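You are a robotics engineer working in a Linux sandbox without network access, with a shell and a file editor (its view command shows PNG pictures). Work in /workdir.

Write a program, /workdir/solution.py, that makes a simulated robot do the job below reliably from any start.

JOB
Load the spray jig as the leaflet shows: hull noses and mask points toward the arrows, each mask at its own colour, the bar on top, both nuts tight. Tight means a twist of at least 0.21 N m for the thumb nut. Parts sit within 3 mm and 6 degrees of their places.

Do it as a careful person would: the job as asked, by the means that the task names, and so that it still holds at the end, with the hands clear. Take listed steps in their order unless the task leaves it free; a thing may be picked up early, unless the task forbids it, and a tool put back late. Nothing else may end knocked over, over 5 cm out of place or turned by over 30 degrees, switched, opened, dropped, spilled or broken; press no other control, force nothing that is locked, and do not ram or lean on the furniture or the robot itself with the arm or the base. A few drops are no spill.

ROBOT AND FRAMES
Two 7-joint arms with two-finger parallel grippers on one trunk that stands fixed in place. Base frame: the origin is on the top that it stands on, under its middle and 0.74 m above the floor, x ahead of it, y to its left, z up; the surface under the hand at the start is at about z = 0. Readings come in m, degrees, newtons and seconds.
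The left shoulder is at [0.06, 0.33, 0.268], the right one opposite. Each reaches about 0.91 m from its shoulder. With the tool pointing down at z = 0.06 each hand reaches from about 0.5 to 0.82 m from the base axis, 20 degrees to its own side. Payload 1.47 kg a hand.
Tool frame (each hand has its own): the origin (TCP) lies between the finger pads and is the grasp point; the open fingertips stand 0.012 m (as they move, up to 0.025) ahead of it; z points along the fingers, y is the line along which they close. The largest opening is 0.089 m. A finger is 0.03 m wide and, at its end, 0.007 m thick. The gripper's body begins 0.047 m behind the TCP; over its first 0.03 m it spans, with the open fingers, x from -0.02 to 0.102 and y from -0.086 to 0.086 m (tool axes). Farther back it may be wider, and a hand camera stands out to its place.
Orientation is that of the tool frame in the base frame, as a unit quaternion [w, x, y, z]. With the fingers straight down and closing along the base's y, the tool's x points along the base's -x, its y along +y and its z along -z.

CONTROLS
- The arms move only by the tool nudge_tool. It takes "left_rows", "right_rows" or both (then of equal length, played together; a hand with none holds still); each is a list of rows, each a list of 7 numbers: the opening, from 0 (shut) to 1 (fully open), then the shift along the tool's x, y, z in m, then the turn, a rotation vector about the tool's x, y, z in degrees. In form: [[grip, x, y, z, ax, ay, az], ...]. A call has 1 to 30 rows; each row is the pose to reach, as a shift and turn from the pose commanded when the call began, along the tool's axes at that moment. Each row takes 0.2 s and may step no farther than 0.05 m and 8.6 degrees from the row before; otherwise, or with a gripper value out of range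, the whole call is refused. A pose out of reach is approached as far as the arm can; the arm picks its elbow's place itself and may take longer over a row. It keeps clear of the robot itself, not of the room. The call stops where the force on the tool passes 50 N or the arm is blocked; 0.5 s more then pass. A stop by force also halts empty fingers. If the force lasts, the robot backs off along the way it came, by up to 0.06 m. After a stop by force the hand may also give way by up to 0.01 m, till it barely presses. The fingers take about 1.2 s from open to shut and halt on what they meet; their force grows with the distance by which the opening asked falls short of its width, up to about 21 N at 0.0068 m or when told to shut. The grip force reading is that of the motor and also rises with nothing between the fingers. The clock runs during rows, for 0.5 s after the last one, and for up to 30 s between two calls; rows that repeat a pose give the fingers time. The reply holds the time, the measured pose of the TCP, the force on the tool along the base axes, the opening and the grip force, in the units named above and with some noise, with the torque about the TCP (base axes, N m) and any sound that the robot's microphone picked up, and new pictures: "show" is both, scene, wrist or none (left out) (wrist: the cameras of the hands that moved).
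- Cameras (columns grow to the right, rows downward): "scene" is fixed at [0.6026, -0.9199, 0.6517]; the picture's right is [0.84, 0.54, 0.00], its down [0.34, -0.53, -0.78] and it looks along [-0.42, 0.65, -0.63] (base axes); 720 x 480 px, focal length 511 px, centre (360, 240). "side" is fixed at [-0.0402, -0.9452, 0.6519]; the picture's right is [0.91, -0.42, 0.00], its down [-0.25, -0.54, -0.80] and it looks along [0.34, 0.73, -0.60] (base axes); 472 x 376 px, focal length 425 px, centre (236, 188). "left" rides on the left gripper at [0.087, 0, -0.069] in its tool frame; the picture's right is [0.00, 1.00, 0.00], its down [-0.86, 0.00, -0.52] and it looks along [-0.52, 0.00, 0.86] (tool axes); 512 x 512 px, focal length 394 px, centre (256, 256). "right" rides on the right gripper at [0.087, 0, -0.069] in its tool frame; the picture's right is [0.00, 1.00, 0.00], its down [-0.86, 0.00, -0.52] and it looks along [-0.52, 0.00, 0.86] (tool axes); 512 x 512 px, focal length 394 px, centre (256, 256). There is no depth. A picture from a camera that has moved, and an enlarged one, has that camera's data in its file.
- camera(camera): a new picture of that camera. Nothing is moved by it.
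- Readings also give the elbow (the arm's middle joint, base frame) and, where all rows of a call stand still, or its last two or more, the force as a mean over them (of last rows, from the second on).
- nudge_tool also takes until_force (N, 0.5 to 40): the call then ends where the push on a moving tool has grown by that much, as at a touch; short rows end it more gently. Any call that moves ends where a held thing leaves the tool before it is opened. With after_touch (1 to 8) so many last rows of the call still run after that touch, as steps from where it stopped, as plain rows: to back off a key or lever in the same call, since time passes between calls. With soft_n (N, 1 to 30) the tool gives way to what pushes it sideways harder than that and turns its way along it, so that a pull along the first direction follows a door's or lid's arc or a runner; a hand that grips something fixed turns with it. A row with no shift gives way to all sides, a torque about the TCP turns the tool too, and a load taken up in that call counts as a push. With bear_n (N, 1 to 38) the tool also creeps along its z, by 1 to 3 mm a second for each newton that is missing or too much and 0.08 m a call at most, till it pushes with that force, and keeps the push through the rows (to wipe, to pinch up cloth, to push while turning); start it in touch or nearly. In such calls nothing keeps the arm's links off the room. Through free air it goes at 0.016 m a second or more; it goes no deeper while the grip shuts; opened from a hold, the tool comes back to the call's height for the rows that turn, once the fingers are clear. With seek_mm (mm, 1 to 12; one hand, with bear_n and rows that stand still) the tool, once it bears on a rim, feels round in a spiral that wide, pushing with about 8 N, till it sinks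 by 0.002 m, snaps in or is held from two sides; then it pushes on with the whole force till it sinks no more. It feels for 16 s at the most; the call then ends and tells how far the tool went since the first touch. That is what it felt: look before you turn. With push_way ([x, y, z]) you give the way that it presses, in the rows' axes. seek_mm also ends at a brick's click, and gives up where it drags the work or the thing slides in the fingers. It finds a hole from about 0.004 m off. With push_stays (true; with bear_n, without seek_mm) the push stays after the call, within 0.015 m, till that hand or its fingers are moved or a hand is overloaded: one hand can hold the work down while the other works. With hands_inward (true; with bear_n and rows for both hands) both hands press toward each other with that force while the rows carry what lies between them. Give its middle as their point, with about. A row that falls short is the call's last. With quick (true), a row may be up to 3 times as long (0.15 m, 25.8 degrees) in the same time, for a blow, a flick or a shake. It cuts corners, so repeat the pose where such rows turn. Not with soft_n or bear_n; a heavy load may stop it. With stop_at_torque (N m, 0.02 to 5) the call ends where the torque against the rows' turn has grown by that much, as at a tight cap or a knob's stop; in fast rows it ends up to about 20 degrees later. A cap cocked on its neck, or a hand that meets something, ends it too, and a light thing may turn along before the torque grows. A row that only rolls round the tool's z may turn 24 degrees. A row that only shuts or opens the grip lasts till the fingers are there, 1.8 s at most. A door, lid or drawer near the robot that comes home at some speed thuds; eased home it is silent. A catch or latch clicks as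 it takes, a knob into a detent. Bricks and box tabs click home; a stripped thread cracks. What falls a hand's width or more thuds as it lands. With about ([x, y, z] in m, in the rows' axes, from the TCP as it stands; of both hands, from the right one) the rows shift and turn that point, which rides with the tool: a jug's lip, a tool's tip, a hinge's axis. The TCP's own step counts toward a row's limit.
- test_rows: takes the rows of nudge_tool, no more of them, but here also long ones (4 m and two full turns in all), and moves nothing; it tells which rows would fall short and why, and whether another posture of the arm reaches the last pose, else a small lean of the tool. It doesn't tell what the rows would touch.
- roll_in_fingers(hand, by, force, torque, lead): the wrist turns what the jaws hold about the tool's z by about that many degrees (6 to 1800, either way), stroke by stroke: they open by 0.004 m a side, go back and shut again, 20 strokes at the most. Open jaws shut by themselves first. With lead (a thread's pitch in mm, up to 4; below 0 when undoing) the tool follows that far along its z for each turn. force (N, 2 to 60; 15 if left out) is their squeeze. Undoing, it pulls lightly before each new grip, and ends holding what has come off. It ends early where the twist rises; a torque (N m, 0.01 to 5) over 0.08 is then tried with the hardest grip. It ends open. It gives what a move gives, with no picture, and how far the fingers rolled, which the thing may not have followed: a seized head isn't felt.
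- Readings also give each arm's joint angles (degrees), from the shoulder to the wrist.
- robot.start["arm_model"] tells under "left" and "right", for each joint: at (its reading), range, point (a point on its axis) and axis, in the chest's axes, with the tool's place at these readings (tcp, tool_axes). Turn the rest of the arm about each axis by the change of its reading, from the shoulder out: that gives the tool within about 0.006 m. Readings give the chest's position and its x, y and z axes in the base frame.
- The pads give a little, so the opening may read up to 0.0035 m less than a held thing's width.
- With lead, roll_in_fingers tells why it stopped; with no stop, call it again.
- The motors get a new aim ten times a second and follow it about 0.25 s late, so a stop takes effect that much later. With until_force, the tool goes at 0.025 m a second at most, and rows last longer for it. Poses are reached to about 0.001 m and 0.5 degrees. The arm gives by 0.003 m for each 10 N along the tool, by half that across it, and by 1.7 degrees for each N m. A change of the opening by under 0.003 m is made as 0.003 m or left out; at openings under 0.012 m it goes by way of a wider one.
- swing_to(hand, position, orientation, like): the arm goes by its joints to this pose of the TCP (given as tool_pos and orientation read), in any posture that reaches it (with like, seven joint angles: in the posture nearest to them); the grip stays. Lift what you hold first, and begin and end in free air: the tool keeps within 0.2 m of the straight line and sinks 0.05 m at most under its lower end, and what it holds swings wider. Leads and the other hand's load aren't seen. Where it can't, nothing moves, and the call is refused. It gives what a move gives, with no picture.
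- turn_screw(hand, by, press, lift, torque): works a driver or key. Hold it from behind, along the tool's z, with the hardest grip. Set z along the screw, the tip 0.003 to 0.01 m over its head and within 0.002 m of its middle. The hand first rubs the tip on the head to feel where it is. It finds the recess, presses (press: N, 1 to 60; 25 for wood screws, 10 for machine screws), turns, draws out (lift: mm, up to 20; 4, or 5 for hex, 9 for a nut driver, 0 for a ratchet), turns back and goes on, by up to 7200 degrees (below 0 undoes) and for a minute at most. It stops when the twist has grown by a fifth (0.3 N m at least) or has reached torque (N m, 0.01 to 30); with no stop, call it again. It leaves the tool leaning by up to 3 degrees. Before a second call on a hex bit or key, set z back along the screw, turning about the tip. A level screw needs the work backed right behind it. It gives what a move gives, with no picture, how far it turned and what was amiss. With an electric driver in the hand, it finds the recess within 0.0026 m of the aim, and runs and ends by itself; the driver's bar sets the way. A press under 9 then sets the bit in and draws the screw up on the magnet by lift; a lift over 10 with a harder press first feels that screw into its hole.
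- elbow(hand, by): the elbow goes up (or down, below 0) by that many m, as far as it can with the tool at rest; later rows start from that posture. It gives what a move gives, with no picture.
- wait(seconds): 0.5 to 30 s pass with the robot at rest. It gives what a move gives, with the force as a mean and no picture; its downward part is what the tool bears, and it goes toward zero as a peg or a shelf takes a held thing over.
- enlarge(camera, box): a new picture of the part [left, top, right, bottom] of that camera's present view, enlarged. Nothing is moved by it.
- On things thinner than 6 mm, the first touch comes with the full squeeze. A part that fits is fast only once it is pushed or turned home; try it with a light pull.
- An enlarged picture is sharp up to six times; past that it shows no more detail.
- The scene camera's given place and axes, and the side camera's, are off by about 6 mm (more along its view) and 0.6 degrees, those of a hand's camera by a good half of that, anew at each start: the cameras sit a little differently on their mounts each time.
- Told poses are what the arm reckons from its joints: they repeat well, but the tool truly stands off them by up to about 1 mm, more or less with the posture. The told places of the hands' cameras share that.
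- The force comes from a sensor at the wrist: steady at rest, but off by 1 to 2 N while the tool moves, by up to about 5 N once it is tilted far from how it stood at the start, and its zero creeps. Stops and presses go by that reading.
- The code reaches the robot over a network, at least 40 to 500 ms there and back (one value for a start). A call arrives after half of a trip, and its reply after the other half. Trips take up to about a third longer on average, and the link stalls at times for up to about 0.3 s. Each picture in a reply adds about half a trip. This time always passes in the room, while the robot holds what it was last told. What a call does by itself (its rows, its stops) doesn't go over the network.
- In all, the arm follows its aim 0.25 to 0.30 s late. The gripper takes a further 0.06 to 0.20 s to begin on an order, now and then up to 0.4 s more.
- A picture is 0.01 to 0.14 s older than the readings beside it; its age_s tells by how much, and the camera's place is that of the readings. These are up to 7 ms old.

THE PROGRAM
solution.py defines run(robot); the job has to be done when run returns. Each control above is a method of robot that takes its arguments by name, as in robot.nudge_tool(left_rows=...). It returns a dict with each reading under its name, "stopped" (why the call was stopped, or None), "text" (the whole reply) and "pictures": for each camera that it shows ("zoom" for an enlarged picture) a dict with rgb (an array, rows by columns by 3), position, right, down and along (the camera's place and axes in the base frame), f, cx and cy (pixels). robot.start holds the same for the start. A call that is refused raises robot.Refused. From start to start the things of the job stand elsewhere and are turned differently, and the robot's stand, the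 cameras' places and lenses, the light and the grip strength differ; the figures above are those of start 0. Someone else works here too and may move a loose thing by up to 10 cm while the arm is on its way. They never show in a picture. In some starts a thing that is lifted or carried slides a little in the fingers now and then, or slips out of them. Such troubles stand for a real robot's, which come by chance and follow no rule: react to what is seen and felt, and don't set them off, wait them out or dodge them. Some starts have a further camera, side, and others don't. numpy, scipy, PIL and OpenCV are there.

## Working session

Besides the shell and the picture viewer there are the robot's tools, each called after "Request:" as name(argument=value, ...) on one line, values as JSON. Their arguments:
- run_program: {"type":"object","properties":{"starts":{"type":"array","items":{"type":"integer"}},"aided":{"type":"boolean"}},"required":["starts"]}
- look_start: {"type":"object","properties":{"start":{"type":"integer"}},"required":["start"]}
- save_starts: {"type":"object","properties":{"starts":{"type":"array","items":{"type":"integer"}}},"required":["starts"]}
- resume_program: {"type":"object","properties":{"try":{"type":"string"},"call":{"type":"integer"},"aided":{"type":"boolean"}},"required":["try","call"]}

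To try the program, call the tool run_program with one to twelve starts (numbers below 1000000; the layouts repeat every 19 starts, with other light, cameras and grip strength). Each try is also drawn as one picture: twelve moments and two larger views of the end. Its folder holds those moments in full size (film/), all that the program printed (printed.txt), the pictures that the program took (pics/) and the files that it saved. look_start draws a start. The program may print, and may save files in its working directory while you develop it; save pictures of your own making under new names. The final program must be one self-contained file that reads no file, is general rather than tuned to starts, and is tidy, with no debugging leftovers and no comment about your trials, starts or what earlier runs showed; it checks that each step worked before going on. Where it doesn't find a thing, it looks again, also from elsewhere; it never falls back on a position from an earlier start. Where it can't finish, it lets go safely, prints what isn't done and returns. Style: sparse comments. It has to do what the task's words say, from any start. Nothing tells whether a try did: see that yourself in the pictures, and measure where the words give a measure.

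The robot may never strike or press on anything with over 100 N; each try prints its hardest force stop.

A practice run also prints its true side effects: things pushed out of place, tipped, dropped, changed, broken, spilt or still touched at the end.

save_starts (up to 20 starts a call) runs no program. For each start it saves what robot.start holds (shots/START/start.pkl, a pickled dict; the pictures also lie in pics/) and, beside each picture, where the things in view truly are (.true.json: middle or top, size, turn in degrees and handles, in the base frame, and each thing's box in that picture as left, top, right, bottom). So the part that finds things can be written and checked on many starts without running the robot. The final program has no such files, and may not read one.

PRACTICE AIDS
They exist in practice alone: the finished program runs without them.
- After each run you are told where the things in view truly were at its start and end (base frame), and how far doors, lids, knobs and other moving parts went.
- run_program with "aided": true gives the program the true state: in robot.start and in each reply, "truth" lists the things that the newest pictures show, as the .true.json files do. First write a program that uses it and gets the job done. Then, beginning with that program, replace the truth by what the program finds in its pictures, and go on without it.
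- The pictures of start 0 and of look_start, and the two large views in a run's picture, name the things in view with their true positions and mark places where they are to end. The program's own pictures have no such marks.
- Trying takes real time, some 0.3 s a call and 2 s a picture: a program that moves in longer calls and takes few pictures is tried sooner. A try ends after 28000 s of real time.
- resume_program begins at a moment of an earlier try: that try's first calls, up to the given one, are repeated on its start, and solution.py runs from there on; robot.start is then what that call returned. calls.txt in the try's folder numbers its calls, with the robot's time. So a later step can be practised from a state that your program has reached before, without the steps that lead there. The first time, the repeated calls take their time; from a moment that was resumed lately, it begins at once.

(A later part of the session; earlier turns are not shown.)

```bash
cd /workdir; cat src/00_head.py src/10_arm.py
```

```text
"""Loads the spray jig: three hulls, three masks, the clamp bar and two thumb nuts."""
from copy import copy
from dataclasses import dataclass
from itertools import chain

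import cv2
import numpy as np
from scipy.optimize import least_squares
from scipy.spatial.transform import Rotation

MM = 0.001
DEG = np.pi / 180
HANDS = ("left", "right")


class Trouble(Exception):
    """A step did not work; the caller may try it again another way."""


class Halt(Trouble):
    """The robot stopped a move by itself."""


# ---------------------------------------------------------------- frames

def turn_about(axis, angle):
    c, s = np.cos(angle), np.sin(angle)
    i, j = (axis + 1) % 3, (axis + 2) % 3
    m = np.zeros(np.shape(angle) + (3, 3))
    m[..., axis, axis] = 1
    m[..., i, i], m[..., i, j], m[..., j, i], m[..., j, j] = c, -s, s, c
    return m


def ry(angle):
    return turn_about(1, angle)


def rz(angle):
    return turn_about(2, angle)


def frame(place=(0, 0, 0), axes=None):
    m = np.eye(4)
    m[:3, 3] = place
    if axes is not None:
        m[:3, :3] = axes
    return m


def flat(x, y, yaw=0.0, z=0.0):
    return frame((x, y, z), rz(yaw))


def small(six):
    return frame(six[:3], Rotation.from_rotvec(six[3:]).as_matrix())


def six_of(m):
    return np.r_[m[:3, 3], Rotation.from_matrix(m[:3, :3]).as_rotvec()]


def inv(m):
    return frame(-m[:3, :3].T @ m[:3, 3], m[:3, :3].T)


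def carry(m, points):
    return np.asarray(points) @ m[:3, :3].T + m[:3, 3]


def carry_balls(m, balls):
    return np.c_[carry(m, balls[:, :3]), balls[:, 3]]


def raised(m, dz):
    return frame((0, 0, dz)) @ m


def yaw_of(m):
    return np.arctan2(m[1, 0], m[0, 0])


def tilt_of(m):
    return np.arccos(np.clip(m[2, 2], -1, 1))


def wrap(angle):
    return (angle + np.pi) % (2 * np.pi) - np.pi


def unit(v):
    return v / np.maximum(np.linalg.norm(v, axis=-1, keepdims=True), 1e-12)


def apart(a, b):
    """Distance and angle between two frames."""
    d = six_of(inv(a) @ b)
    return np.linalg.norm(d[:3]), np.linalg.norm(d[3:])


def fingers_down(x, y, z, yaw):
    """Tool frame with its x, the camera's side, toward yaw."""
    return frame((x, y, z), rz(yaw) @ np.diag([1.0, -1.0, -1.0]))


def other_hand(hand):
    return HANDS[hand == "left"]

# ---------------------------------------------------------------- the arms' shape and reach

FULL_OPENING = 0.0888
FINGERS = slice(8, None)

# Outline of the left arm in mm, link by link, as radius and polyline; the right arm mirrors it.
LINKS = (
    (50, ((0, 0, 0), (0, -95, 0), (0, -85, 100), (0, 0, 172))),
    (49, ((0, 0, 172), (0, -20, 232), (52, -20, 293))),
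    (48, ((0, -20, 0), (0, 85, 0), (-70, 85, 40), (-77, 80, 115), (-77, 0, 130), (-77, 0, 170))),
    (39, ((0, 0, -170), (0, 65, -70), (0, 70, 0))),
    (43, ((0, 60, 0), (0, -15, 0), (-76, 0, 0), (-76, 0, 105))),
)


def beads(radius, line, spacing):
    line = np.array(line, float)
    out = [line[:1]]
    for a, b in zip(line, line[1:]):
        out.append(np.linspace(a, b, int(np.ceil(np.linalg.norm(b - a) / spacing)) + 1)[1:])
    out = np.vstack(out)
    return np.c_[out, np.full(len(out), radius)] * MM


def tip_reach(opening):
    """How far the fingertips stand ahead of the TCP."""
    return np.sqrt(0.055 ** 2 - max(0.0, opening / 2 - 0.009) ** 2) - 0.030


def hand_balls(opening):
    w, tip = opening / 2 / MM, tip_reach(opening) / MM
    parts = [beads(27, ((0, -26, -72), (0, 26, -72)), 30), beads(31, ((0, -20, -110), (0, 20, -110)), 40),
             beads(20, ((-32, 0, -88),), 1), beads(19, ((85, 0, -72),), 1), beads(10, ((58, 0, -90),), 1)]
    for s in (-1, 1):
        parts.append(beads(8, ((0, s * (w + 14), tip - 44), (0, s * (47 + 0.73 * w), 1.95 * tip - 92)), 10))
        parts += [beads(7, ((x, s * (w + 3), tip - 7), (x, s * (w + 6), tip - 37)), 15) for x in (-9, 9)]
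    return np.vstack(parts)


class Arm:
    """Kinematics of one arm, for many postures at a time."""

    def __init__(self, start, hand):
        model = start["arm_model"][hand]
        chest = frame(start["chest position"])
        moved, points, axes = np.eye(4), [], []
        for at, point, axis in zip(model["at"], np.array(model["point"]), np.array(model["axis"])):
            points.append(carry(chest @ moved, point))
            axes.append(moved[:3, :3] @ axis)
            back = Rotation.from_rotvec(-unit(axis) * at * DEG).as_matrix()
            moved = moved @ frame(point - back @ point, back)
        tcp = carry(chest @ moved, model["tcp"])
        self.sign = np.sign(np.sum(axes, axis=1))
        self.rest = np.round(moved[:3, :3] @ np.array(model["tool_axes"]).T)
        self.sense = self.sign[6] * self.rest[2, 2]
        self.shoulder = points[1]
        self.upper, self.fore, self.hand = (
            v * (1, 0, 1) for v in (points[3] - points[1], points[5] - points[3], tcp - points[5]))
        self.low, self.high = np.array(model["range"]).T * DEG
        side = np.sign(self.shoulder[1])
        self.links = [beads(r, line, 45) * (1, side, 1, 1) for r, line in LINKS]
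        self.column = beads(50, ((0, 0, 25), (0, 0, 230)), 35) + np.r_[self.shoulder[:2], 0, 0]

    def chain(self, q):
        """Origins and axes of the five links and of the tool."""
        t = np.atleast_2d(q) * self.sign
        m2 = rz(t[:, 0]) @ ry(t[:, 1])
        m3 = m2 @ rz(t[:, 2])
        m4 = m3 @ ry(t[:, 3])
        m5 = m4 @ rz(t[:, 4])
        m6 = m5 @ ry(t[:, 5])
        shoulder = np.broadcast_to(self.shoulder, (len(t), 3))
        elbow = shoulder + m3 @ self.upper
        wrist = elbow + m4 @ self.fore
        return ((shoulder, shoulder, elbow, wrist, wrist, wrist + m6 @ self.hand),
                (m2, m3, m4, m5, m6, m6 @ rz(t[:, 6]) @ self.rest))

    def tool(self, q):
        places, axes = self.chain(q)
        return frame(places[-1][0], axes[-1][0])

    def balls(self, q, hand):
        """Balls that cover each link and the hand."""
        return [np.concatenate([p[:, None] + b[:, :3] @ m.transpose(0, 2, 1),
                                np.broadcast_to(b[:, 3:], (len(p), len(b), 1))], axis=2)
                for p, m, b in zip(*self.chain(q), self.links + [hand])]

    def jacobian(self, q):
        (s, _, e, w, _, p), (m2, m3, m4, m5, m6, tool) = self.chain(q)
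        up = np.broadcast_to((0.0, 0.0, 1.0), s.shape)
        axes = np.stack([up, m2[..., 1], m3[..., 2], m4[..., 1], m5[..., 2], m6[..., 1], m6[..., 2]], 1)
        axes = axes * self.sign[:, None]
        levers = p[:, None] - np.stack([s, s, s, e, w, w, p], 1)
        return np.concatenate([np.cross(axes, levers), 0.3 * axes], 2).transpose(0, 2, 1), p, tool

    def follow(self, q, target, steps=8):
        """Postures reached by the least joint motion to a tool frame, and whether they got there."""
        q = np.array(np.atleast_2d(q))
        for left in [*range(steps, 0, -1), 1, 1]:
            j, p, tool = self.jacobian(q)
            spin = Rotation.from_matrix(target[:3, :3] @ tool.transpose(0, 2, 1)).as_rotvec()
            miss = np.c_[target[:3, 3] - p, 0.3 * spin]
            pull = np.linalg.solve(j @ j.transpose(0, 2, 1) + 1e-5 * np.eye(6), miss[..., None] / left)
            q += np.clip((j.transpose(0, 2, 1) @ pull)[..., 0], -0.4, 0.4)
        return q, np.linalg.norm(miss, axis=1) < MM

    def upright(self, q, height):
        """The nearest postures that hold the fingers straight down, at height or above it."""
        q = np.array(np.atleast_2d(q))
        for _ in range(6):
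            j, p, tool = self.jacobian(q)
            j, miss = j[:, 2:5], np.c_[np.maximum(0, height - p[:, 2]), -0.3 * tool[:, 1, 2], 0.3 * tool[:, 0, 2]]
            pull = np.linalg.solve(j @ j.transpose(0, 2, 1) + 1e-4 * np.eye(3), miss[..., None])
            q += np.clip((j.transpose(0, 2, 1) @ pull)[..., 0], -0.4, 0.4)
        return q

    def ease(self, q):
        """How far postures are from losing a direction of motion."""
        return np.linalg.svd(self.jacobian(q)[0], compute_uv=False)[:, -1]

    def play(self, q):
        return np.minimum(q - self.low, self.high - q).min(-1)

    def postures(self, target, step=5 * DEG):
        """All postures that reach a tool frame, sampled over the last joint."""
        t7 = np.arange(self.low[6], self.high[6], step)
        m6 = target[:3, :3] @ self.rest.T @ rz(-t7)
        span = target[:3, 3] - m6 @ self.hand - self.shoulder
        u, v = np.linalg.norm(self.upper), np.linalg.norm(self.fore)
        cos = ((span ** 2).sum(1) - u * u - v * v) / (2 * u * v)
        t7, m6, span, cos = (a[np.abs(cos) < 1] for a in (t7, m6, span, cos))
        t4 = np.arccos(cos) + np.arctan2(*self.upper[::2]) - np.arctan2(*self.fore[::2])
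        inner, span = unit(self.upper + ry(t4) @ self.fore), unit(span)
        y = np.broadcast_to((0.0, 1.0, 0.0), inner.shape)
        own = np.stack([inner, y, np.cross(inner, y)], 1)
        e1 = unit(np.cross((1e-4, 0, 1), span))
        e2 = np.cross(span, e1)
        fore = (own @ ry(t4))[..., 2]
        k0, k1, k2 = ((m6[..., 1] * e).sum(1) for e in (span, e1, e2))
        cos = -fore[:, 0] * k0 / (fore[:, 2] * np.hypot(k1, k2) + 1e-12)
        found = []
        for way in (-1, 1):
            swivel = (np.arctan2(-k1, k2) + way * np.arccos(np.clip(cos, -1, 1)))[:, None]
            across = np.cos(swivel) * e1 + np.sin(swivel) * e2
            m3 = np.stack([span, across, np.cross(span, across)], 2) @ own
            m = (m3 @ ry(t4)).transpose(0, 2, 1) @ m6
            t5, t6 = np.arctan2(-m[:, 0, 1], m[:, 1, 1]), np.arctan2(-m[:, 2, 0], m[:, 2, 2])
            for s in (-1, 1):
                t = np.c_[np.arctan2(s * m3[:, 1, 2], s * m3[:, 0, 2]), s * np.arccos(np.clip(m3[:, 2, 2], -1, 1)),
                          np.arctan2(s * m3[:, 2, 1], -s * m3[:, 2, 0]), t4, t5, t6, t7]
                found.append(t[np.abs(cos) < 1] * self.sign)
        q = np.vstack(found)
        return q[self.play(q) > 0]


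# ---------------------------------------------------------------- free space and paths

TRUNK = np.vstack([beads(45, ((-50, 0, 100), (-90, 0, 850)), 60), beads(55, ((0, 0, 15),), 1),
                   beads(30, ((-110, 0, 80), (45, 0, 80)), 30)])


def ball_gap(a, b):
    p, q = a[..., :3], np.swapaxes(b[..., :3], -1, -2)
    square = (p * p).sum(-1)[..., None] + (q * q).sum(-2)[..., None, :] - 2 * p @ q
    return (np.sqrt(np.maximum(square, 0)) - a[..., :, None, 3] - b[..., None, :, 3]).min((-1, -2))


def box_gap(balls, boxes):
    gap = np.full(len(balls), np.inf)
    for place, half in boxes:
        out = np.abs(carry(inv(place), balls[..., :3])) - half
        d = np.linalg.norm(np.maximum(out, 0), axis=-1) + np.minimum(out.max(-1), 0)
        gap = np.minimum(gap, (d - balls[..., 3]).min(1))
    return gap


def crowding(gap, least=0.0):
    """The cost of passing something closely."""
    return np.where(gap > least, 200 * np.maximum(0, 0.012 - gap), np.inf)


class Space:
    """What one arm must keep clear of: tall boxes in the room, the rest of the robot, and itself."""

    def __init__(self, arm, boxes, others, columns, hand):
        self.arm, self.boxes, self.others, self.columns, self.hand = arm, boxes, others, columns, hand

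    def gaps(self, q, floor=-1.0):
        """Spare clearance of the hand in the room, of the arm, and beyond what the robot keeps from itself."""
        q = np.atleast_2d(q)
        if len(q) > 128 or not len(q):
            return np.hstack([np.zeros((3, 0))] + [self.gaps(q[i:i + 128], floor) for i in range(0, len(q), 128)])
        root, upper, elbow, fore, wrist, hand = self.arm.balls(q, self.hand)
        links = np.concatenate([root, upper, elbow, fore, wrist], 1)
        outer = np.concatenate([fore, wrist, hand], 1)
        arm = [box_gap(links, self.boxes) - 0.012, 0.5 * (self.arm.play(q) - 3 * DEG),
               (links[..., 2] - links[..., 3]).min(1) - 0.1, (hand[..., 2] - hand[..., 3]).min(1) - floor,
               ball_gap(elbow, self.arm.column), ball_gap(outer, root),
               ball_gap(hand, np.concatenate([upper, elbow], 1)), ball_gap(hand[:, 5:], fore) + 0.005]
        body = [ball_gap(links, self.others) - 0.012, ball_gap(hand, self.others) - 0.012,
                ball_gap(outer, self.columns) - 0.028]
        return np.array([box_gap(hand, self.boxes), np.min(arm, axis=0), np.min(body, axis=0)])

    def slack(self, q, floor):
        return (self.gaps(q, floor) - ((0.006,), (0,), (0,))).min(0)

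    def strain(self, q):
        """How undesirable postures are; infinite where they collide."""
        hand, arm, body = self.gaps(q)
        cost = crowding(hand) + 120 * np.maximum(0, 0.035 - arm) + 1.5 * crowding(body + 0.012) + crowding(body, -1)
        cost += 40 * np.maximum(0, 0.09 - self.arm.ease(q)) + 3 * np.maximum(0, 25 * DEG - self.arm.play(q))
        return np.where(arm > 0, cost + 0.25 * (q[:, [0, 2, 4]] ** 2).sum(1), np.inf)

    def trace(self, q, frames):
        """Where postures end up after the tool has gone through frames, and their worst strain on the way."""
        q, worst = np.array(np.atleast_2d(q)), np.zeros(len(np.atleast_2d(q)))
        for target in frames:
            alive = np.flatnonzero(worst < np.inf)
            if not len(alive):
                break
            q[alive], there = self.arm.follow(q[alive], target, 1)
            worst[alive] = np.where(there, np.maximum(worst[alive], self.strain(q[alive])), np.inf)
        return q, worst

    def stands(self, frames):
        """Postures at the first frame from which the tool can go through the rest, where they end, their strain."""
        q = self.arm.postures(frames[0], 10 * DEG)
        ends, worst = self.trace(q, frames)
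        return q[worst < np.inf], ends[worst < np.inf], worst[worst < np.inf]

    def route(self, start, goal, floor, rng, lean=np.pi, tries=300, direct=True):
        """A chain of postures from start to goal whose straight joint moves are free, or None."""
        need = min(0.006, self.slack([start, goal], floor).min() - 0.002)
        ends = [self.arm.tool(q) for q in (start, goal)]
        top = max(end[2, 3] for end in ends)
        lean = min(np.pi, max(lean, *(np.pi - tilt_of(end) + 2 * DEG for end in ends)))

        def free(a, b):
            q = np.linspace(a, b, int(np.abs(b - a).max() / (2.5 * DEG)) + 2)
            return ((self.arm.chain(q)[1][-1][:, 2, 2] <= -np.cos(lean)).all()
                    and all((self.slack(part, floor) > need).all() for part in (q[::5], q)))

        def shortened(path):
            i = 0
            while direct and i < len(path) - 2:
                j = next(j for j in range(len(path) - 1, i, -1) if j == i + 1 or free(path[i], path[j]))
                path, i = path[:i + 1] + path[j:], i + 1
            return path

        if direct and free(start, goal):
            return [start, goal]
        for lift in (0.01, 0.08, 0.2) if direct else ():
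            inner = self.arm.upright(np.linspace(start, goal, 9)[1:-1], top + lift)
            path = [start, *inner, goal]
            if self.slack(inner, floor).min() > need and all(free(a, b) for a, b in zip(path, path[1:])):
                return shortened(path)
        trees = [[(start, None)], [(goal, None)]]
        for n in range(tries):
            aim = start + rng.uniform() * (goal - start) + rng.normal(size=7) * rng.uniform(0.1, 0.9)
            aim = np.clip(aim, self.arm.low, self.arm.high)
            grown = []
            for tree in trees[::1 - 2 * (n % 2)]:
                near = min(tree, key=lambda node: np.linalg.norm(node[0] - aim))
                if not grown:
                    aim = near[0] + (aim - near[0]) * min(1, 0.7 / (np.linalg.norm(aim - near[0]) + 1e-9))
                    aim = self.arm.upright(aim, top)[0] if lean < np.pi else aim
                if not free(near[0], aim):
                    break
                tree.append((aim, near))
                grown.append(tree)
            if len(grown) == 2:
                halves = [[], []]
                for half, tree in zip(halves, trees):
                    node = tree[-1]
                    while node:
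                        half.append(node[0])
                        node = node[1]
                return shortened(halves[0][::-1] + halves[1][1:])
        return None
```

```bash
cd /workdir; cat src/20_vision.py src/28_room.py
```

```text
# ---------------------------------------------------------------- pictures

MOUNT = frame((0.0866, 0, -0.0692), ry(-31.1 * DEG) @ rz(90 * DEG))
ANY = (-9, 9)

# Ranges of log red/green, log blue/green and log brightness, each relative to the table top.
COLOURS = {
    "sand": ((0.01, 0.145), (-0.30, -0.075), (-1.1, 9)),
    "gold": ((-0.02, 0.38), (-9, -0.28), ANY),
    "red": ((0.42, 9), ANY, ANY),
    "green": ((-9, -0.15), ANY, ANY),
    "brown": ((0.14, 0.42), (-0.42, 0.05), ANY),
    "white": ((-0.1, 0.06), (-0.12, 0.2), (-0.55, 9)),
    "steel": ((-0.16, -0.027), (-0.03, 0.3), (-0.7, 9)),
    "paper": ((-0.06, 0.03), (0.028, 0.16), (-0.55, 9)),
    "dark": (ANY, ANY, (-9, -0.8)),
}


def blurred(image, sigma):
    return cv2.GaussianBlur(image, (0, 0), sigma)


def sample(image, pixels):
    at = (pixels.reshape(len(pixels), -1, 2) - 0.5).astype(np.float32)
    return cv2.remap(image, at[..., 0], at[..., 1], cv2.INTER_LINEAR).reshape(pixels.shape[:-1] + image.shape[2:])


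class Eye:
    """A hand's camera: how far it truly sits off its told place, and its colour cast."""

    def __init__(self):
        self.error = np.eye(4)
        self.cast = None


class View:
    """One picture; shown marks the pixels that nothing is known to cover."""

    def __init__(self, eye, picture, tcp, opening):
        axes = Rotation.from_matrix(np.array([picture["right"], picture["down"], picture["along"]]).T).as_matrix()
        self.eye, self.tool = eye, frame(tcp, axes @ MOUNT[:3, :3].T)
        self.told = self.tool @ MOUNT
        self.rgb = picture["rgb"].astype(np.float32)
        self.f, self.centre = picture["f"], np.array([picture["cx"], picture["cy"]])
        log = np.log(self.rgb + 6)
        self.tones = np.dstack([log[..., 0] - log[..., 1], log[..., 2] - log[..., 1], log.mean(2)])
        self.tones[..., 2] -= np.percentile(self.tones[..., 2], 72)
        self.shown = np.pad(np.ones(np.subtract(log.shape[:2], 6), np.float32), 3)
        self.hide_fingers(opening)
        if eye.cast is None:
            self.learn_cast()

    @property
    def camera(self):
        return self.told @ self.eye.error

    def pixels(self, points):
        local = carry(inv(self.camera), points)
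        return np.clip(local[..., :2] / np.maximum(local[..., 2:], MM) * self.f + self.centre, -3e4, 3e4)

    def scale(self, point):
        """Pixels to the metre at a point."""
        return self.f / max(0.05, carry(inv(self.camera), point)[2])

    def without(self, outlines):
        """This view with what lies within the outlines left out."""
        view = copy(self)
        view.shown = self.shown.copy()
        for points in outlines:
            corners = cv2.convexHull(self.pixels(points).astype(np.int32))
            cv2.fillConvexPoly(view.shown, corners, 0)
            cv2.polylines(view.shown, [corners], True, 0, 6)
        return view

    def hide_fingers(self, opening):
        near = np.zeros(self.shown.shape, np.uint8)
        for *at, radius in hand_balls(opening)[FINGERS]:
            at = carry(self.tool, at)
            cv2.circle(near, self.pixels(at).astype(int).tolist(), int((radius + 0.009) * self.scale(at)), 1, -1)
        red, blue, light = blurred(self.tones, 1.5).transpose(2, 0, 1)
        dark = near & (light < -0.75) & (np.abs(red) < 0.17) & (blue > -0.27)
        dark = cv2.morphologyEx(dark, cv2.MORPH_OPEN, np.ones((5, 5), np.uint8))
        _, labels = cv2.connectedComponents(dark)
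        fingers = np.isin(labels, np.r_[labels[-1], labels[:, 0], labels[:, -1]]) & (dark > 0)
        self.shown[cv2.dilate(fingers.astype(np.uint8), np.ones((9, 9), np.uint8)) > 0] = 0

    def learn_cast(self):
        """Takes the camera's colour cast from the table top below it."""
        y = self.camera[1, 3]
        pixels = self.pixels(floor_grid(np.linspace(0.15, 0.5, 40), np.linspace(y - 0.14, y + 0.14, 40), 0.0))
        tones = sample(blurred(self.tones, 1.5), pixels)[sample(self.shown, pixels) > 0.9][::3, :2]
        alike = np.linalg.norm(tones[:, None] - tones, axis=2) < 0.025
        self.eye.cast = np.median(tones[alike[alike.sum(1).argmax()]], axis=0)

    def likeness(self, colour, sigma):
        """For each pixel, from -1 where it is not of that colour to 1 where it is."""
        if colour == "rough":
            grain = np.abs(blurred(self.tones[..., 2], 0.5) - blurred(self.tones[..., 2], 2.5))
            return np.clip(blurred(grain, sigma) / 0.05, 0, 1)
        tones = blurred(self.tones, sigma) - np.r_[self.eye.cast, 0]
        low, high = np.array(COLOURS[colour]).T
        inside = np.minimum(tones - low, high - tones) / (0.02, 0.025, 0.15)
        return np.clip(inside.min(2), -1, 1).astype(np.float32)


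def floor_grid(xs, ys, z):
    return np.stack([*np.meshgrid(xs, ys, indexing="ij"), np.full((len(xs), len(ys)), z)], -1)


def mosaic(views, images, points):
    """Values at points, mostly from the view that looks straightest at them, and how well they are seen."""
    total, weights, seen = 0, 1e-20, 0
    for view, image in zip(views, images):
        pixels = view.pixels(points)
        shown = sample(view.shown, pixels)
        weight = shown * (1 + (((pixels - view.centre) / view.f) ** 2).sum(-1)) ** -16
        total, weights, seen = total + weight * sample(image, pixels), weights + weight, np.maximum(seen, shown)
    return (total / weights).astype(np.float32), seen


def table_edge(views, axis, run, band):
    """The first dark seam across the table along run, or the end of what is in sight."""
    points = floor_grid(run, band, 0.0) if axis == 0 else floor_grid(band, run, 0.0).swapaxes(0, 1)
    light, seen = mosaic(views, [view.tones[..., 2] for view in views], points)
    depth = np.minimum(light[:-12], light[12:]) - light[6:-6]
    seen = (seen[:-12] > 0.9) & (seen[12:] > 0.9)
    end = run[0]
    for at, dips, usable in zip(run[6:], depth, seen):
        if usable.sum() > 6:
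            end = at
            if np.mean(dips[usable] > 0.12) > 0.5:
                break
    return end


def search(views, kind, low, high, z=0.0, count=1, turns=None):
    """The best places for a thing between the corners low and high, with scores up to 1."""
    cell = kind.cell
    radius = max(np.hypot(*points[:, :2].T).max() for _, _, points in kind.spots)
    pad = int(radius / cell) + 2
    xs, ys = (np.arange(a - pad * cell, b + pad * cell, cell) for a, b in zip(low, high))
    middle = np.r_[xs.mean(), ys.mean(), z]
    images, maps, probes = {}, {}, []
    for colour, weight, points in kind.spots:
        if colour not in images:
            images[colour] = [v.likeness(colour, max(0.8, 0.5 * cell * v.scale(middle))) for v in views]
        for x, y, height in points:
            if (colour, height) not in maps:
                maps[colour, height] = np.multiply(*mosaic(views, images[colour], floor_grid(xs, ys, z + height)))
            probes.append((maps[colour, height], complex(x, y) / cell, weight / len(points)))
    first, last = turns or (0, kind.period)
    best = np.full((len(xs) - 2 * pad, len(ys) - 2 * pad), -1, np.float32)
    yaws = np.zeros_like(best)
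    for yaw in np.arange(first, last, 1.5 * cell / radius):
        score = np.zeros_like(best)
        for image, at, weight in probes:
            at *= np.exp(1j * yaw)
            i, j = pad + round(at.real), pad + round(at.imag)
            cv2.scaleAdd(image[i:i + score.shape[0], j:j + score.shape[1]], weight, score, score)
        yaws[score > best] = yaw
        best = np.maximum(best, score)
    found = []
    for _ in range(count):
        i, j = np.unravel_index(blurred(best, 0.7).argmax(), best.shape)
        found.append((float(best[i, j]), flat(xs[i + pad], ys[j + pad], yaws[i, j], z)))
        cv2.circle(best, (int(j), int(i)), int(kind.spacing / cell), -1, -1)
    return found


@dataclass
class Fit:
    """A measured pose, the share of its edges that were seen there, and its covariance in its own axes."""
    pose: np.ndarray
    support: float
    spread: np.ndarray


def edges_seen(view, edges, pose, reach):
    """Looks across each edge for the step in colour; gives the edge's points, normals and pixels."""
    profile, along, outward, tint = edges
    world, each = carry(pose, profile), np.arange(len(profile))
    pixels = view.pixels(world)
    tangent, away = (view.pixels(world[:, 0] + 1e-4 * v @ pose[:3, :3].T) - pixels[:, 0] for v in (along, outward))
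    tangent = unit(tangent)
    normal = tangent[:, ::-1] * (1, -1)
    normal *= np.sign((away * normal).sum(1, keepdims=True))
    outermost = (pixels * normal[:, None]).sum(2).argmax(1)
    points, pixels = profile[each, outermost], pixels[each, outermost]
    steps = np.arange(-reach - 1.5, reach + 1.6, 0.5)
    lines = pixels[:, None] + steps[:, None] * normal[:, None]
    colours = np.mean([sample(view.rgb, lines + k * tangent[:, None]) for k in (-1.5, 0, 1.5)], axis=0)
    change, steps = colours[:, :-4] - colours[:, 4:], steps[2:-2]
    sharpness = np.where(tint.any(1, keepdims=True), (change * unit(tint)[:, None]).sum(2),
                         np.linalg.norm(change, axis=2))
    peak = (sharpness * np.exp(-0.5 * (steps / reach) ** 2))[:, 1:-1].argmax(1) + 1
    a, b, c = (sharpness[each, peak + k] for k in (-1, 0, 1))
    offset = steps[peak] + 0.5 * np.clip(0.5 * (a - c) / np.minimum(a - 2 * b + c, -1e-6), -1, 1)
    found = pixels + offset[:, None] * normal
    shown = np.minimum(sample(view.shown, pixels), sample(view.shown, found)) > 0.9
    clear = shown & (b > 6)
    return points[clear], normal[clear], found[clear], shown.sum()


def leeway(across, up, tilt, yaw):
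    """How far a guess may be off, from mm and degrees."""
    return np.array([across * MM, across * MM, up * MM, tilt * DEG, tilt * DEG, yaw * DEG])


def fit(view, edges, guess, freedom, reach=0.004):
    """Fits a thing's edges to a picture."""
    pose, prior, scale = guess, np.diag(freedom ** -2), view.scale(guess[:3, 3])
    support, information = 0.0, prior
    for width in np.geomspace(max(3.0, reach * scale), 2.0, 6):
        points, normal, found, shown = edges_seen(view, edges, pose, width)
        if len(points) < 12:
            return Fit(guess, 0.0, np.linalg.inv(prior))
        for _ in range(5):
            placed = inv(view.camera) @ pose
            local = carry(placed, points)
            ray, zoom = local[:, :2] / local[:, 2:], view.f / local[:, 2]
            miss = ((ray * view.f + view.centre - found) * normal).sum(1)
            slope = np.c_[normal, -(normal * ray).sum(1)] * zoom[:, None] @ placed[:3, :3]
            slope = np.c_[slope, np.cross(points, slope)]
            noise = np.hypot(0.4, 0.15 * MM * zoom)
            weight = 1 / (1 + (miss / np.maximum(noise, width / 4)) ** 2) ** 2 / (2 * noise) ** 2
            information = slope.T @ (slope * weight[:, None]) + prior
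            pull = slope.T @ (miss * weight) + prior @ six_of(inv(guess) @ pose)
            pose = pose @ small(-np.linalg.solve(information, pull))
        support = np.sum(np.abs(miss) < 1.5 * noise + 0.3) / shown
    return Fit(pose, support, np.linalg.inv(information))


def toward(view, pose, dz):
    """The pose that looks much the same in the view but lies higher by dz."""
    ray = view.camera[:3, 3] - pose[:3, 3]
    return frame(ray * dz / ray[2]) @ pose


def best_fit(view, edges, guesses, freedom, reach=0.004):
    """The best fit from several guesses; a later one has to be clearly better."""
    best = Fit(None, -1.0, None)
    for guess in guesses:
        seen = fit(view, edges, guess, freedom, reach)
        if seen.support > best.support + 0.04:
            best = seen
        if best.support > 0.88:
            break
    return best


def calibrate(views, kind, places):
    """Finds the camera's true mount from views of one thing from several sides; gives the thing's pose."""
    eye, x = views[0].eye, np.r_[np.zeros(6), places[0][:2, 3], yaw_of(places[0])]
    for reach, needed in ((0.008, 1), (0.006, 2), (0.003, 3)):
        fits = [best_fit(view, kind.edges, [toward(view, place, dz) for dz in (0, 0.008, -0.008)],
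                         leeway(4, 4, 1, 2), reach) for view, place in zip(views, places)]
        seen = [(view.told, inv(view.camera) @ f.pose,
                 np.linalg.cholesky(np.linalg.inv(f.spread + np.diag(leeway(0.4, 0.4, 0.15, 0.15) ** 2))).T)
                for view, f in zip(views, fits) if f.support > 0.6]
        if len(seen) < needed:
            raise Trouble(f"the {kind.name} wasn't seen well enough")

        def misses(x):
            return np.concatenate([weight @ six_of(inv(told @ small(x[:6]) @ local) @ flat(*x[6:]))
                                   for told, local, weight in seen] + [x[:6] / leeway(4, 4, 0.4, 0.4)])

        x = least_squares(misses, x, loss="soft_l1", f_scale=2, x_scale=MM).x
        eye.error, places = small(x[:6]), [flat(*x[6:])] * len(views)
    return places[0]

# ---------------------------------------------------------------- the room

def box(place, corners):
    low, high = corners.min(0), corners.max(0)
    return place @ frame((low + high) / 2), (high - low) / 2


class Room:
    """The table's edges and the tall things on it. Until it is surveyed, all but its near part is barred."""

    def __init__(self):
        self.back, self.left, self.right = 0.64, 0.485, -0.6
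        self.leaflet = None
        self.jars = []

    def survey(self, views):
        score, place = search(views, LEAFLET, (0.3, -0.4), (0.7, 0.4), turns=(-0.5, 0.5))[0]
        if score < 0.5:
            raise Trouble("the leaflet isn't in sight")
        view = max(views, key=lambda v: v.shown.mean() - abs(v.camera[1, 3] - place[1, 3]))
        self.leaflet = fit(view, LEAFLET.edges, place, leeway(6, 0.1, 0.01, 2), 0.012).pose
        views = [view.without(self.screen()) for view in views]
        run, along = np.arange(0.3, 0.95, 2 * MM), np.arange(0.1, 0.6, 0.005)
        self.left, self.right = table_edge(views, 1, run + 0.1, along), table_edge(views, 1, -run - 0.1, along)
        self.back = table_edge(views, 0, run + 0.28, np.arange(-0.8, self.left - 0.02, 0.005))
        self.jars = [place for score, place in search(views, JAR, *self.bounds(0.15), count=5) if score > 0.5]

    def screen(self):
        return [carry(self.leaflet, LEAFLET.corners)]

    def open_at(self, point):
        """Whether a loose thing could lie there."""
        low, high = self.bounds()
        x, y, _ = carry(inv(self.leaflet), point)
        return np.all(low < point[:2]) and np.all(point[:2] < high) and not (0 < x < 0.19 and abs(y) < 0.21)

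    def bounds(self, near=-0.04):
        return np.array([near, self.right]), np.array([self.back, self.left])

    def tall(self):
        far = np.array([2, 2, 2.0])
        boxes = [(flat(self.back + 2, 0), far), (flat(0, self.left + 2), far),
                 (flat(0, self.right - 2.15), far * (1, 1, 0.14))]
        if self.leaflet is None:
            return boxes + [(flat(2.42, 0), far * (1, 1, 0.135))]
        card = self.leaflet @ frame(axes=ry(LEAN))
        return boxes + [box(card, grid((-6, 10), (-216, 216), 0, 312)),
                        box(self.leaflet, grid((100, 193), (-150, 150), 0, 150)),
                        *(box(jar, JAR.corners) for jar in self.jars)]
```

```bash
cd /workdir; cat src/25_things.py
```

```text
# ---------------------------------------------------------------- the things, in mm

# Steps in colour from outside an edge to inside it; CHANGE stands for any step.
CHANGE, BRIGHT, DARK, GOLD, RED = (0, 0, 0), (1, 1, 1), (-1, -1, -1), (1, 1, -2.2), (1, -1, -0.3)


def edge(a, b, count, tint=CHANGE, profile=((0, 0),), margin=0.1):
    """Samples of an edge with the thing on its left; profile lists (out, up) steps that may form the skyline."""
    a, b = np.array(a, float), np.array(b, float)
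    along = unit(b - a)
    outward = unit(np.array([along[1], -along[0], 0]))
    points = a + np.linspace(margin, 1 - margin, count)[:, None] * (b - a)
    points = np.stack([points + outward * out + (0, 0, up) for out, up in (profile * 3)[:3]], 1)
    return [(points * MM, *(np.tile(v, (count, 1)) for v in (along, outward, tint)))]


def outline(corners, z, counts, *args, **keys):
    sides = zip(corners, corners[1:] + corners[:1], counts)
    return [e for a, b, count in sides if count for e in edge((*a, z), (*b, z), count, *args, **keys)]


def rim(x, radius, z, count, *args):
    corners = (circle(radius / np.cos(np.pi / count), count, 0)[:, :2] / MM + (x, 0)).tolist()
    return outline(corners, z, [1] * count, *args, margin=0.5)


def joined(edges):
    return [np.concatenate(column) for column in zip(*edges)]


def placed(place, edges):
    profile, along, outward, tint = edges
    return [carry(place, profile), along @ place[:3, :3].T, outward @ place[:3, :3].T, tint]


def oblong(x0, x1, y0, y1):
    return [(x0, y0), (x1, y0), (x1, y1), (x0, y1)]


def grid(xs, ys, *zs):
    return np.array([(x, y, z) for x in xs for y in ys for z in zs], float) * MM


def circle(radius, count, z):
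    angles = np.arange(count) * 2 * np.pi / count
    return np.c_[radius * np.cos(angles), radius * np.sin(angles), np.full(count, z)] * MM


def border(x0, x1, half, z, nx, ny):
    return np.vstack([grid(np.linspace(x0, x1, nx + 2)[1:-1], (-half, half), z),
                      grid((x0, x1), np.linspace(-half, half, ny + 2)[1:-1], z)])


@dataclass(eq=False)
class Kind:
    """How a thing looks: colours at spots, for finding it, and edges, for measuring it."""
    name: str
    spots: list
    edges: list
    corners: np.ndarray
    spacing: float
    cell: float = 2 * MM
    period: float = 2 * np.pi

    @property
    def colour(self):
        return self.spots[0][0]

    @property
    def round(self):
        return self.period < 1

    def leeway(self, across, up, tilt, yaw):
        return leeway(across, up, tilt, 0.01 if self.round else yaw)


NESTS = (-90, 0, 90)
STUD = 148


def jig_edges():
    edges = outline(oblong(-72.5, 82.7, -163.7, 163.7), 14.2, (16, 32, 16, 32), CHANGE,
                    ((0, 0), (1, -1.5), (1, -14)), 0.04)
    for y in NESTS:
        for s in (-1, 1):
            for corners in (((59, 8.9), (69.3, 8.9), (69.3, 22), (59, 22)), ((69.3, 22), (82, 0), (82, 22))):
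                corners = [(cx, y + s * cy) for cx, cy in corners][::s]
                edges += outline(corners, 14.2, [3] * len(corners), DARK, margin=0.25)
            for x in (25, -36):
                corners = oblong(x - 5, x + 5, y + s * 28, y + s * 30)[::s]
                edges += outline(corners, 21.7, (0, 1, 3, 1) if s > 0 else (3, 1, 0, 1), BRIGHT, margin=0.3)
        edges += outline(oblong(50.5, 53, y - 14, y + 14), 24.7, (1, 4, 1, 0), BRIGHT, margin=0.3)
        edges += outline(oblong(-61, -58.5, y - 22, y + 22), 22.6, (1, 0, 1, 6), BRIGHT, margin=0.3)
    return joined(edges)


def hull_edges():
    side = dict(profile=((0, 0), (0, -13.5)))
    return joined(rim(0, 10.6, 21.3, 32, DARK) + edge((-50, -24.8, 19.5), (35, -24.8, 19.5), 16, **side)
                  + edge((35, 24.8, 19.5), (-50, 24.8, 19.5), 16, **side) + edge((48, -15, 13.5), (48, 15, 13.5), 6))


def flank_edges():
    track = [(-45.5, -4.5), (-43.5, -7), (-34, -11), (34, -11), (43.5, -7), (45.5, -4.5)]
    edges = (outline(track, 48.2, (3, 7, 14, 7, 3, 0), DARK, ((0, 0), (0, -46.7)), 0.15)
             + edge((28, 9, 49.7), (-28, 9, 49.7), 14, CHANGE, ((0, 0), (2, -6), (1, -49))))
    for x in np.linspace(-32, 32, 6):
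        wheel = [(x - 4.9, -4.5), (x - 2.8, -8.9), (x + 2.8, -8.9), (x + 4.9, -4.5)]
        edges += outline(wheel, 48, (1, 0, 1, 0), BRIGHT, margin=0.5)
    return joined(edges)


def belly_edges():
    edges = []
    for s in (-1, 1):
        edges += edge((34 * s, 23.9 * s, 22.5), (-34 * s, 23.9 * s, 22.5), 14, DARK)
        edges += edge((-34 * s, 16.6 * s, 22.5), (34 * s, 16.6 * s, 22.5), 14, DARK, ((0, 0), (0, -3.5)))
        edges += outline(oblong(-44.5, 44.5, s * 16.6, s * 23.9)[::s], 15, (0, 3, 0, 3), DARK,
                         ((0, 0), (-2, 3.5), (0, -3)), 0.25)
    return joined(edges)


def mask_edges(z, rails):
    side = ((0, 0), (0, rails))
    return (edge((-58, 28.6, z), (-58, -28.6, z), 12, GOLD) + edge((38, -28.6, z), (38, 28.6, z), 12)
            + edge((-48, -28.6, z), (30, -28.6, z), 14, GOLD, side)
            + edge((30, 28.6, z), (-48, 28.6, z), 14, GOLD, side)
            + outline([(38, -28.6), (58, -3), (58, 3), (38, 28.6)], z, (5, 0, 5, 0)))


def on_card(ys, ups):
    return grid((0,), ys, *ups) @ ry(LEAN).T


LEAN = 30 * DEG
LEAFLET = Kind(
    "leaflet",
    [("paper", 0.25, on_card(np.linspace(-190, 190, 9), (14,))),
     ("paper", 0.25, on_card((-200, 200), (30, 90, 150, 210))),
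     ("paper", -0.25, on_card(np.linspace(-190, 190, 9), (-8,))),
     ("paper", -0.25, on_card((-220, 220), (30, 90, 150, 210)))],
    joined(outline([(0, 210), (0, -210)], 3, (30, 0)) + edge((0, -210, 3), (153, -210, 265), 20)
           + edge((153, -210, 265), (153, 210, 265), 30) + edge((153, 210, 265), (0, 210, 3), 20)),
    np.vstack([on_card((-210, 210), (0, 306)), grid((193,), (-210, 210), 0)]), 0.2, 4 * MM)
JAR = Kind("jar", [("dark", 0.5, circle(18, 8, 72)), ("dark", -0.5, circle(36, 12, 72))],
           [], grid((-28, 28), (-28, 28), 0, 72), 0.05, 3 * MM, 0.01)
JIG = Kind(
    "jig",
    [("steel", 0.35, border(-64, 52, 156, 14, 4, 10)), ("steel", -0.35, border(-84, 94, 175, 7, 5, 10)),
     ("steel", -0.15, grid((66,), [y + d for y in NESTS for d in (-15, 0, 15)], 14)),
     ("steel", 0.15, grid((-48,), [y + d for y in NESTS for d in (-15, 0, 15)], 14))],
    jig_edges(), grid((-74, 84), (-165, 165), 0, 25), 0.2, 4 * MM)
HULL = Kind(
    "hull",
    [("sand", 0.35, grid((-46, -32, -18, 18, 30, 41), (-18, 0, 18), 20)), ("dark", 0.25, circle(6, 6, 21)),
     ("sand", -0.3, border(-63, 56, 33, 10, 6, 3)),
     ("rough", 0.15, grid((-48, -44, -40), (-12, -6, 0, 6, 12), 20)),
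     ("rough", -0.15, grid((32, 36, 40), (-12, -6, 0, 6, 12), 20))],
    hull_edges(), grid((-56, 48), (-25, 25), 0, 22), 0.045)
MASKS = {colour: Kind(
    f"{colour} mask",
    [("gold", 0.3, border(-53, 33, 23, 11, 5, 4)), ("gold", -0.25, border(-66, 45, 37, 6, 5, 4)),
     (colour, 0.2, grid((44,), (-10, 0, 10), 11)), (colour, 0.25, circle(5, 6, 29))],
    joined(mask_edges(11, -11) + rim(0, 8.85, 28.3, 20, CHANGE, ((0, 0), (0, -17.3)))),
    grid((-58, 58), (-29, 29), 0, 12), 0.05) for colour in ("green", "brown", "white")}
MASKS_ON_KNOB = {colour: Kind(
    f"upturned {colour} mask",
    [("gold", 0.3, border(-53, 33, 23, 19, 5, 4)), ("gold", -0.25, border(-66, 45, 38, 20, 5, 4)),
     (colour, 0.25, grid((44,), (-10, 0, 10), 19)), ("gold", 0.2, circle(5, 6, 26))],
    joined(mask_edges(18.5, 10.3) + rim(0, 8, 26.5, 16)), grid((-58, 58), (-29, 29), 0, 29), 0.05) for colour in MASKS}
BAR = Kind(
    "bar",
    [("red", 0.4, grid(np.linspace(-130, 130, 8), (-6, 6), 12)), ("red", 0.1, grid((-159, 159), (-6, 6), 12)),
     ("red", -0.4, grid(np.linspace(-150, 150, 8), (-21, 21), 6)), ("red", -0.1, grid((-173, 173), (-6, 6), 6))],
    joined(outline(oblong(-165, 165, -12, 12), 12, (50, 5, 50, 5), RED, ((0, 0), (0, -12)), 0.1)
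           + rim(STUD, 4.9, 12, 16, (-1, 0, 0)) + rim(-STUD, 4.9, 12, 16, (-1, 0, 0))),
    grid((-165, 165), (-12, 12), 0, 12), 0.1, 3 * MM, np.pi)
NUT = Kind(
    "nut", [("gold", 0.5, circle(10, 8, 15)), ("gold", -0.5, circle(24, 12, 7))],
    joined(rim(0, 14.75, 15, 25) + rim(0, 14.75, 15, 23, CHANGE, ((0, 0), (0, -10)))
           + rim(0, 4.15, 15, 24, (-1, -1, 0))),
    grid((-15, 15), (-15, 15), 0, 15), 0.028, 1.5 * MM, 0.01)
HULL_ON_SIDE = Kind(
    "hull on its side",
    [("sand", 0.4, grid(np.linspace(-44, 44, 7), (1, 5), 50)), ("dark", 0.25, grid(np.linspace(-26, 26, 5), (-9,), 48)),
     ("dark", 0.1, grid((-39, 39), (-7.5,), 48)), ("sand", -0.1, grid((-56, 56), (-2, 4), 50)),
     ("sand", -0.15, border(-66, 66, 40, 25, 4, 3))],
    flank_edges(), grid((-53, 53), (-11, 11), 0, 50), 0.045)
HULL_ON_BACK = Kind(
    "upturned hull",
    [("sand", 0.35, grid(np.linspace(-36, 36, 5), (-10, 0, 10), 20)),
     ("dark", 0.25, grid(np.linspace(-30, 30, 5), (-20, 20), 22)), ("dark", 0.15, grid((-41, 41), (-20, 20), 19)),
     ("dark", -0.1, grid((-50, 50), (-20, 20), 13)), ("dark", -0.15, border(-58, 58, 33, 10, 5, 3))],
    belly_edges(), grid((-53, 53), (-25, 25), 0, 22), 0.045, period=np.pi)
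BAR_ON_EDGE = Kind(
    "bar on its edge",
    [("red", 0.4, grid(np.linspace(-130, 130, 8), (-2, 2), 24)), ("red", 0.1, grid((-159, 159), (-2, 2), 24)),
     ("red", -0.4, grid(np.linspace(-150, 150, 8), (-21, 21), 12)), ("red", -0.1, grid((-178, 178), (-2, 2), 12))],
    joined(outline(oblong(-165, 165, -6, 6), 24, (50, 4, 50, 4), RED, ((0, 0), (0, -24)), 0.1)),
    grid((-165, 165), (-6, 6), 0, 24), 0.1, 3 * MM, np.pi)
NUT_ON_HEAD = Kind(
    "upturned nut", [("gold", 0.5, circle(12, 8, 10)), ("gold", -0.5, circle(21, 12, 5))],
    joined(rim(0, 14.75, 10, 25) + rim(0, 14.75, 10, 17, CHANGE, ((0, 0), (0, -10))) + rim(0, 8.85, 15, 14)
           + rim(0, 4.9, 15, 16, (-1, -1, 0))),
    NUT.corners, 0.028, 1.5 * MM, 0.01)
STUD_TIP = joined(rim(0, 4, 82, 24, (-1, 1, 1), ((0, 0), (0, -13.5))))
STUDS = [grid((-4, 4), (y - 4, y + 4), 0, 82) for y in (-STUD, STUD)]
FIXTURES = [grid((-73, 83), (-164, 164), 0, 14), *STUDS,
            *(grid((-10, 10), (y - 10, y + 10), 0, 56) for y in (-STUD, STUD)),
            *(grid((x - 3, x + 3), (y - 22, y + 22), 0, 24) for x in (-60, 52) for y in NESTS),
            *(grid((x - 5, x + 5), (y - 30, y + 30), 0, 21) for x in (-36, 25) for y in NESTS)]


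@dataclass(eq=False)
class Handling:
    """How a part is held and put in place."""
    grips: list
    width: float
    opening: float
    release: float
    depth: float = 0.0
    trials: np.ndarray = None
    peek: float = 0.0
    seek: float = 0.0


def grip_at(x, z, yaw, pitch=0):
    return frame((x * MM, 0, z * MM), ry(pitch * DEG)) @ fingers_down(0, 0, 0, yaw * DEG)


# Grips are tool frames in the part's frame, each with a cost; trials are the aims tried in turn, in mm.
AROUND = np.array([(0, 0), (0, 0), (1, 0), (-1, 0), (0, 0.8), (0, -0.8)])
BY_SIDES = Handling(
    [(cost + abs(pitch) / 5, grip_at(x, z + abs(pitch) / 6, yaw, pitch)) for pitch in (0, -18, 18)
     for x, z, cost in ((-14, 31.8, 0), (0, 31.8, 1), (14, 33.5, 2.5), (-30, 33.5, 3), (-14, 38, 8))
     for yaw in (0, 180)],
    0.0497, 0.062, 0.056, 0.011, 3 * AROUND)
BY_KNOB = Handling([(0.5 * (yaw % 90 > 0), grip_at(0, 39.3, yaw)) for yaw in range(0, 360, 45)],
                   0.018, 0.036, 0.03, 0.011, 2 * AROUND)
BY_MIDDLE = Handling([(0, grip_at(0, 26.5, yaw)) for yaw in (0, 180)], 0.024, 0.035, 0.034, 0.027,
                     3 * AROUND[:4], peek=0.1, seek=4)
BY_RIM = Handling([(0, grip_at(0, 27.1, yaw)) for yaw in range(0, 360, 60)], 0.0295, 0.044, 0.044, 0.008,
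                  1.2 * AROUND[:4], seek=3)


@dataclass(eq=False)
class Lie:
    """A way for a part to lie; for a wrong one, the part's own frame in it and grips for a hand to take it over."""
    kind: Kind
    handling: Handling
    upright: np.ndarray = None
    catches: list = None


def by_ends(x, z):
    return [grip_at(x, z, 0), grip_at(-x, z, 180)]


def wrong_lie(kind, grips, width, origin, roll, catches, peek=0.0):
    handling = Handling([(0, grip) for grip in grips], *np.add(width, (0, 14, 14)) * MM, peek=peek)
    return Lie(kind, handling, frame(np.multiply(origin, MM), turn_about(0, roll * DEG)), catches)


HULL_LIES = (Lie(HULL, BY_SIDES),
             wrong_lie(HULL_ON_SIDE, by_ends(20, 53), 21.5, (0, -11, 24.85), -90, by_ends(20, 33)),
             wrong_lie(HULL_ON_BACK, by_ends(20, 30), 49.7, (0, 0, 22.5), 180, by_ends(20, 33)))
MASK_LIES = {colour: (Lie(MASKS[colour], BY_KNOB),
                      wrong_lie(MASKS_ON_KNOB[colour], [grip_at(-10, 39, yaw) for yaw in (0, 180)], 57.2,
                                (0, 0, 28.8), 180, by_ends(0, 41))) for colour in MASKS}
BAR_LIES = (Lie(BAR, BY_MIDDLE),
            wrong_lie(BAR_ON_EDGE, by_ends(22, 33), 12, (0, -6, 12), -90, by_ends(22, 26.5), peek=0.09))
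NUT_LIES = (Lie(NUT, BY_RIM), wrong_lie(NUT_ON_HEAD, [grip_at(0, 35.7, yaw) for yaw in range(0, 360, 60)], 18,
                                        (0, 0, 15), 180, [grip_at(0, 31.5, yaw) for yaw in range(0, 360, 30)]))


class Part:
    """A thing to load: its pose if known, the tool's frame in it while held, its pose in the jig once in place."""

    def __init__(self, *lies):
        self.lies, self.lie = lies, lies[0]
        self.pose = self.grip = self.seat = None

    @property
    def kind(self):
        return self.lie.kind

    @property
    def handling(self):
        return self.lie.handling

    @property
    def fallen(self):
        return self.lie is not self.lies[0]

    def outline(self):
        return carry(self.pose, self.kind.corners)

    def balls(self, grip):
        """Balls that cover it, in the tool's frame."""
        low, high = self.kind.corners.min(0), self.kind.corners.max(0)
        xs, ys = (np.linspace(a + 0.009, b - 0.009, int((b - a) / 0.03) + 2) for a, b in zip(low[:2], high[:2]))
        centres = carry(inv(grip), floor_grid(xs, ys, 0.011).reshape(-1, 3))
        return np.c_[centres, np.full(len(centres), 0.013)]
```

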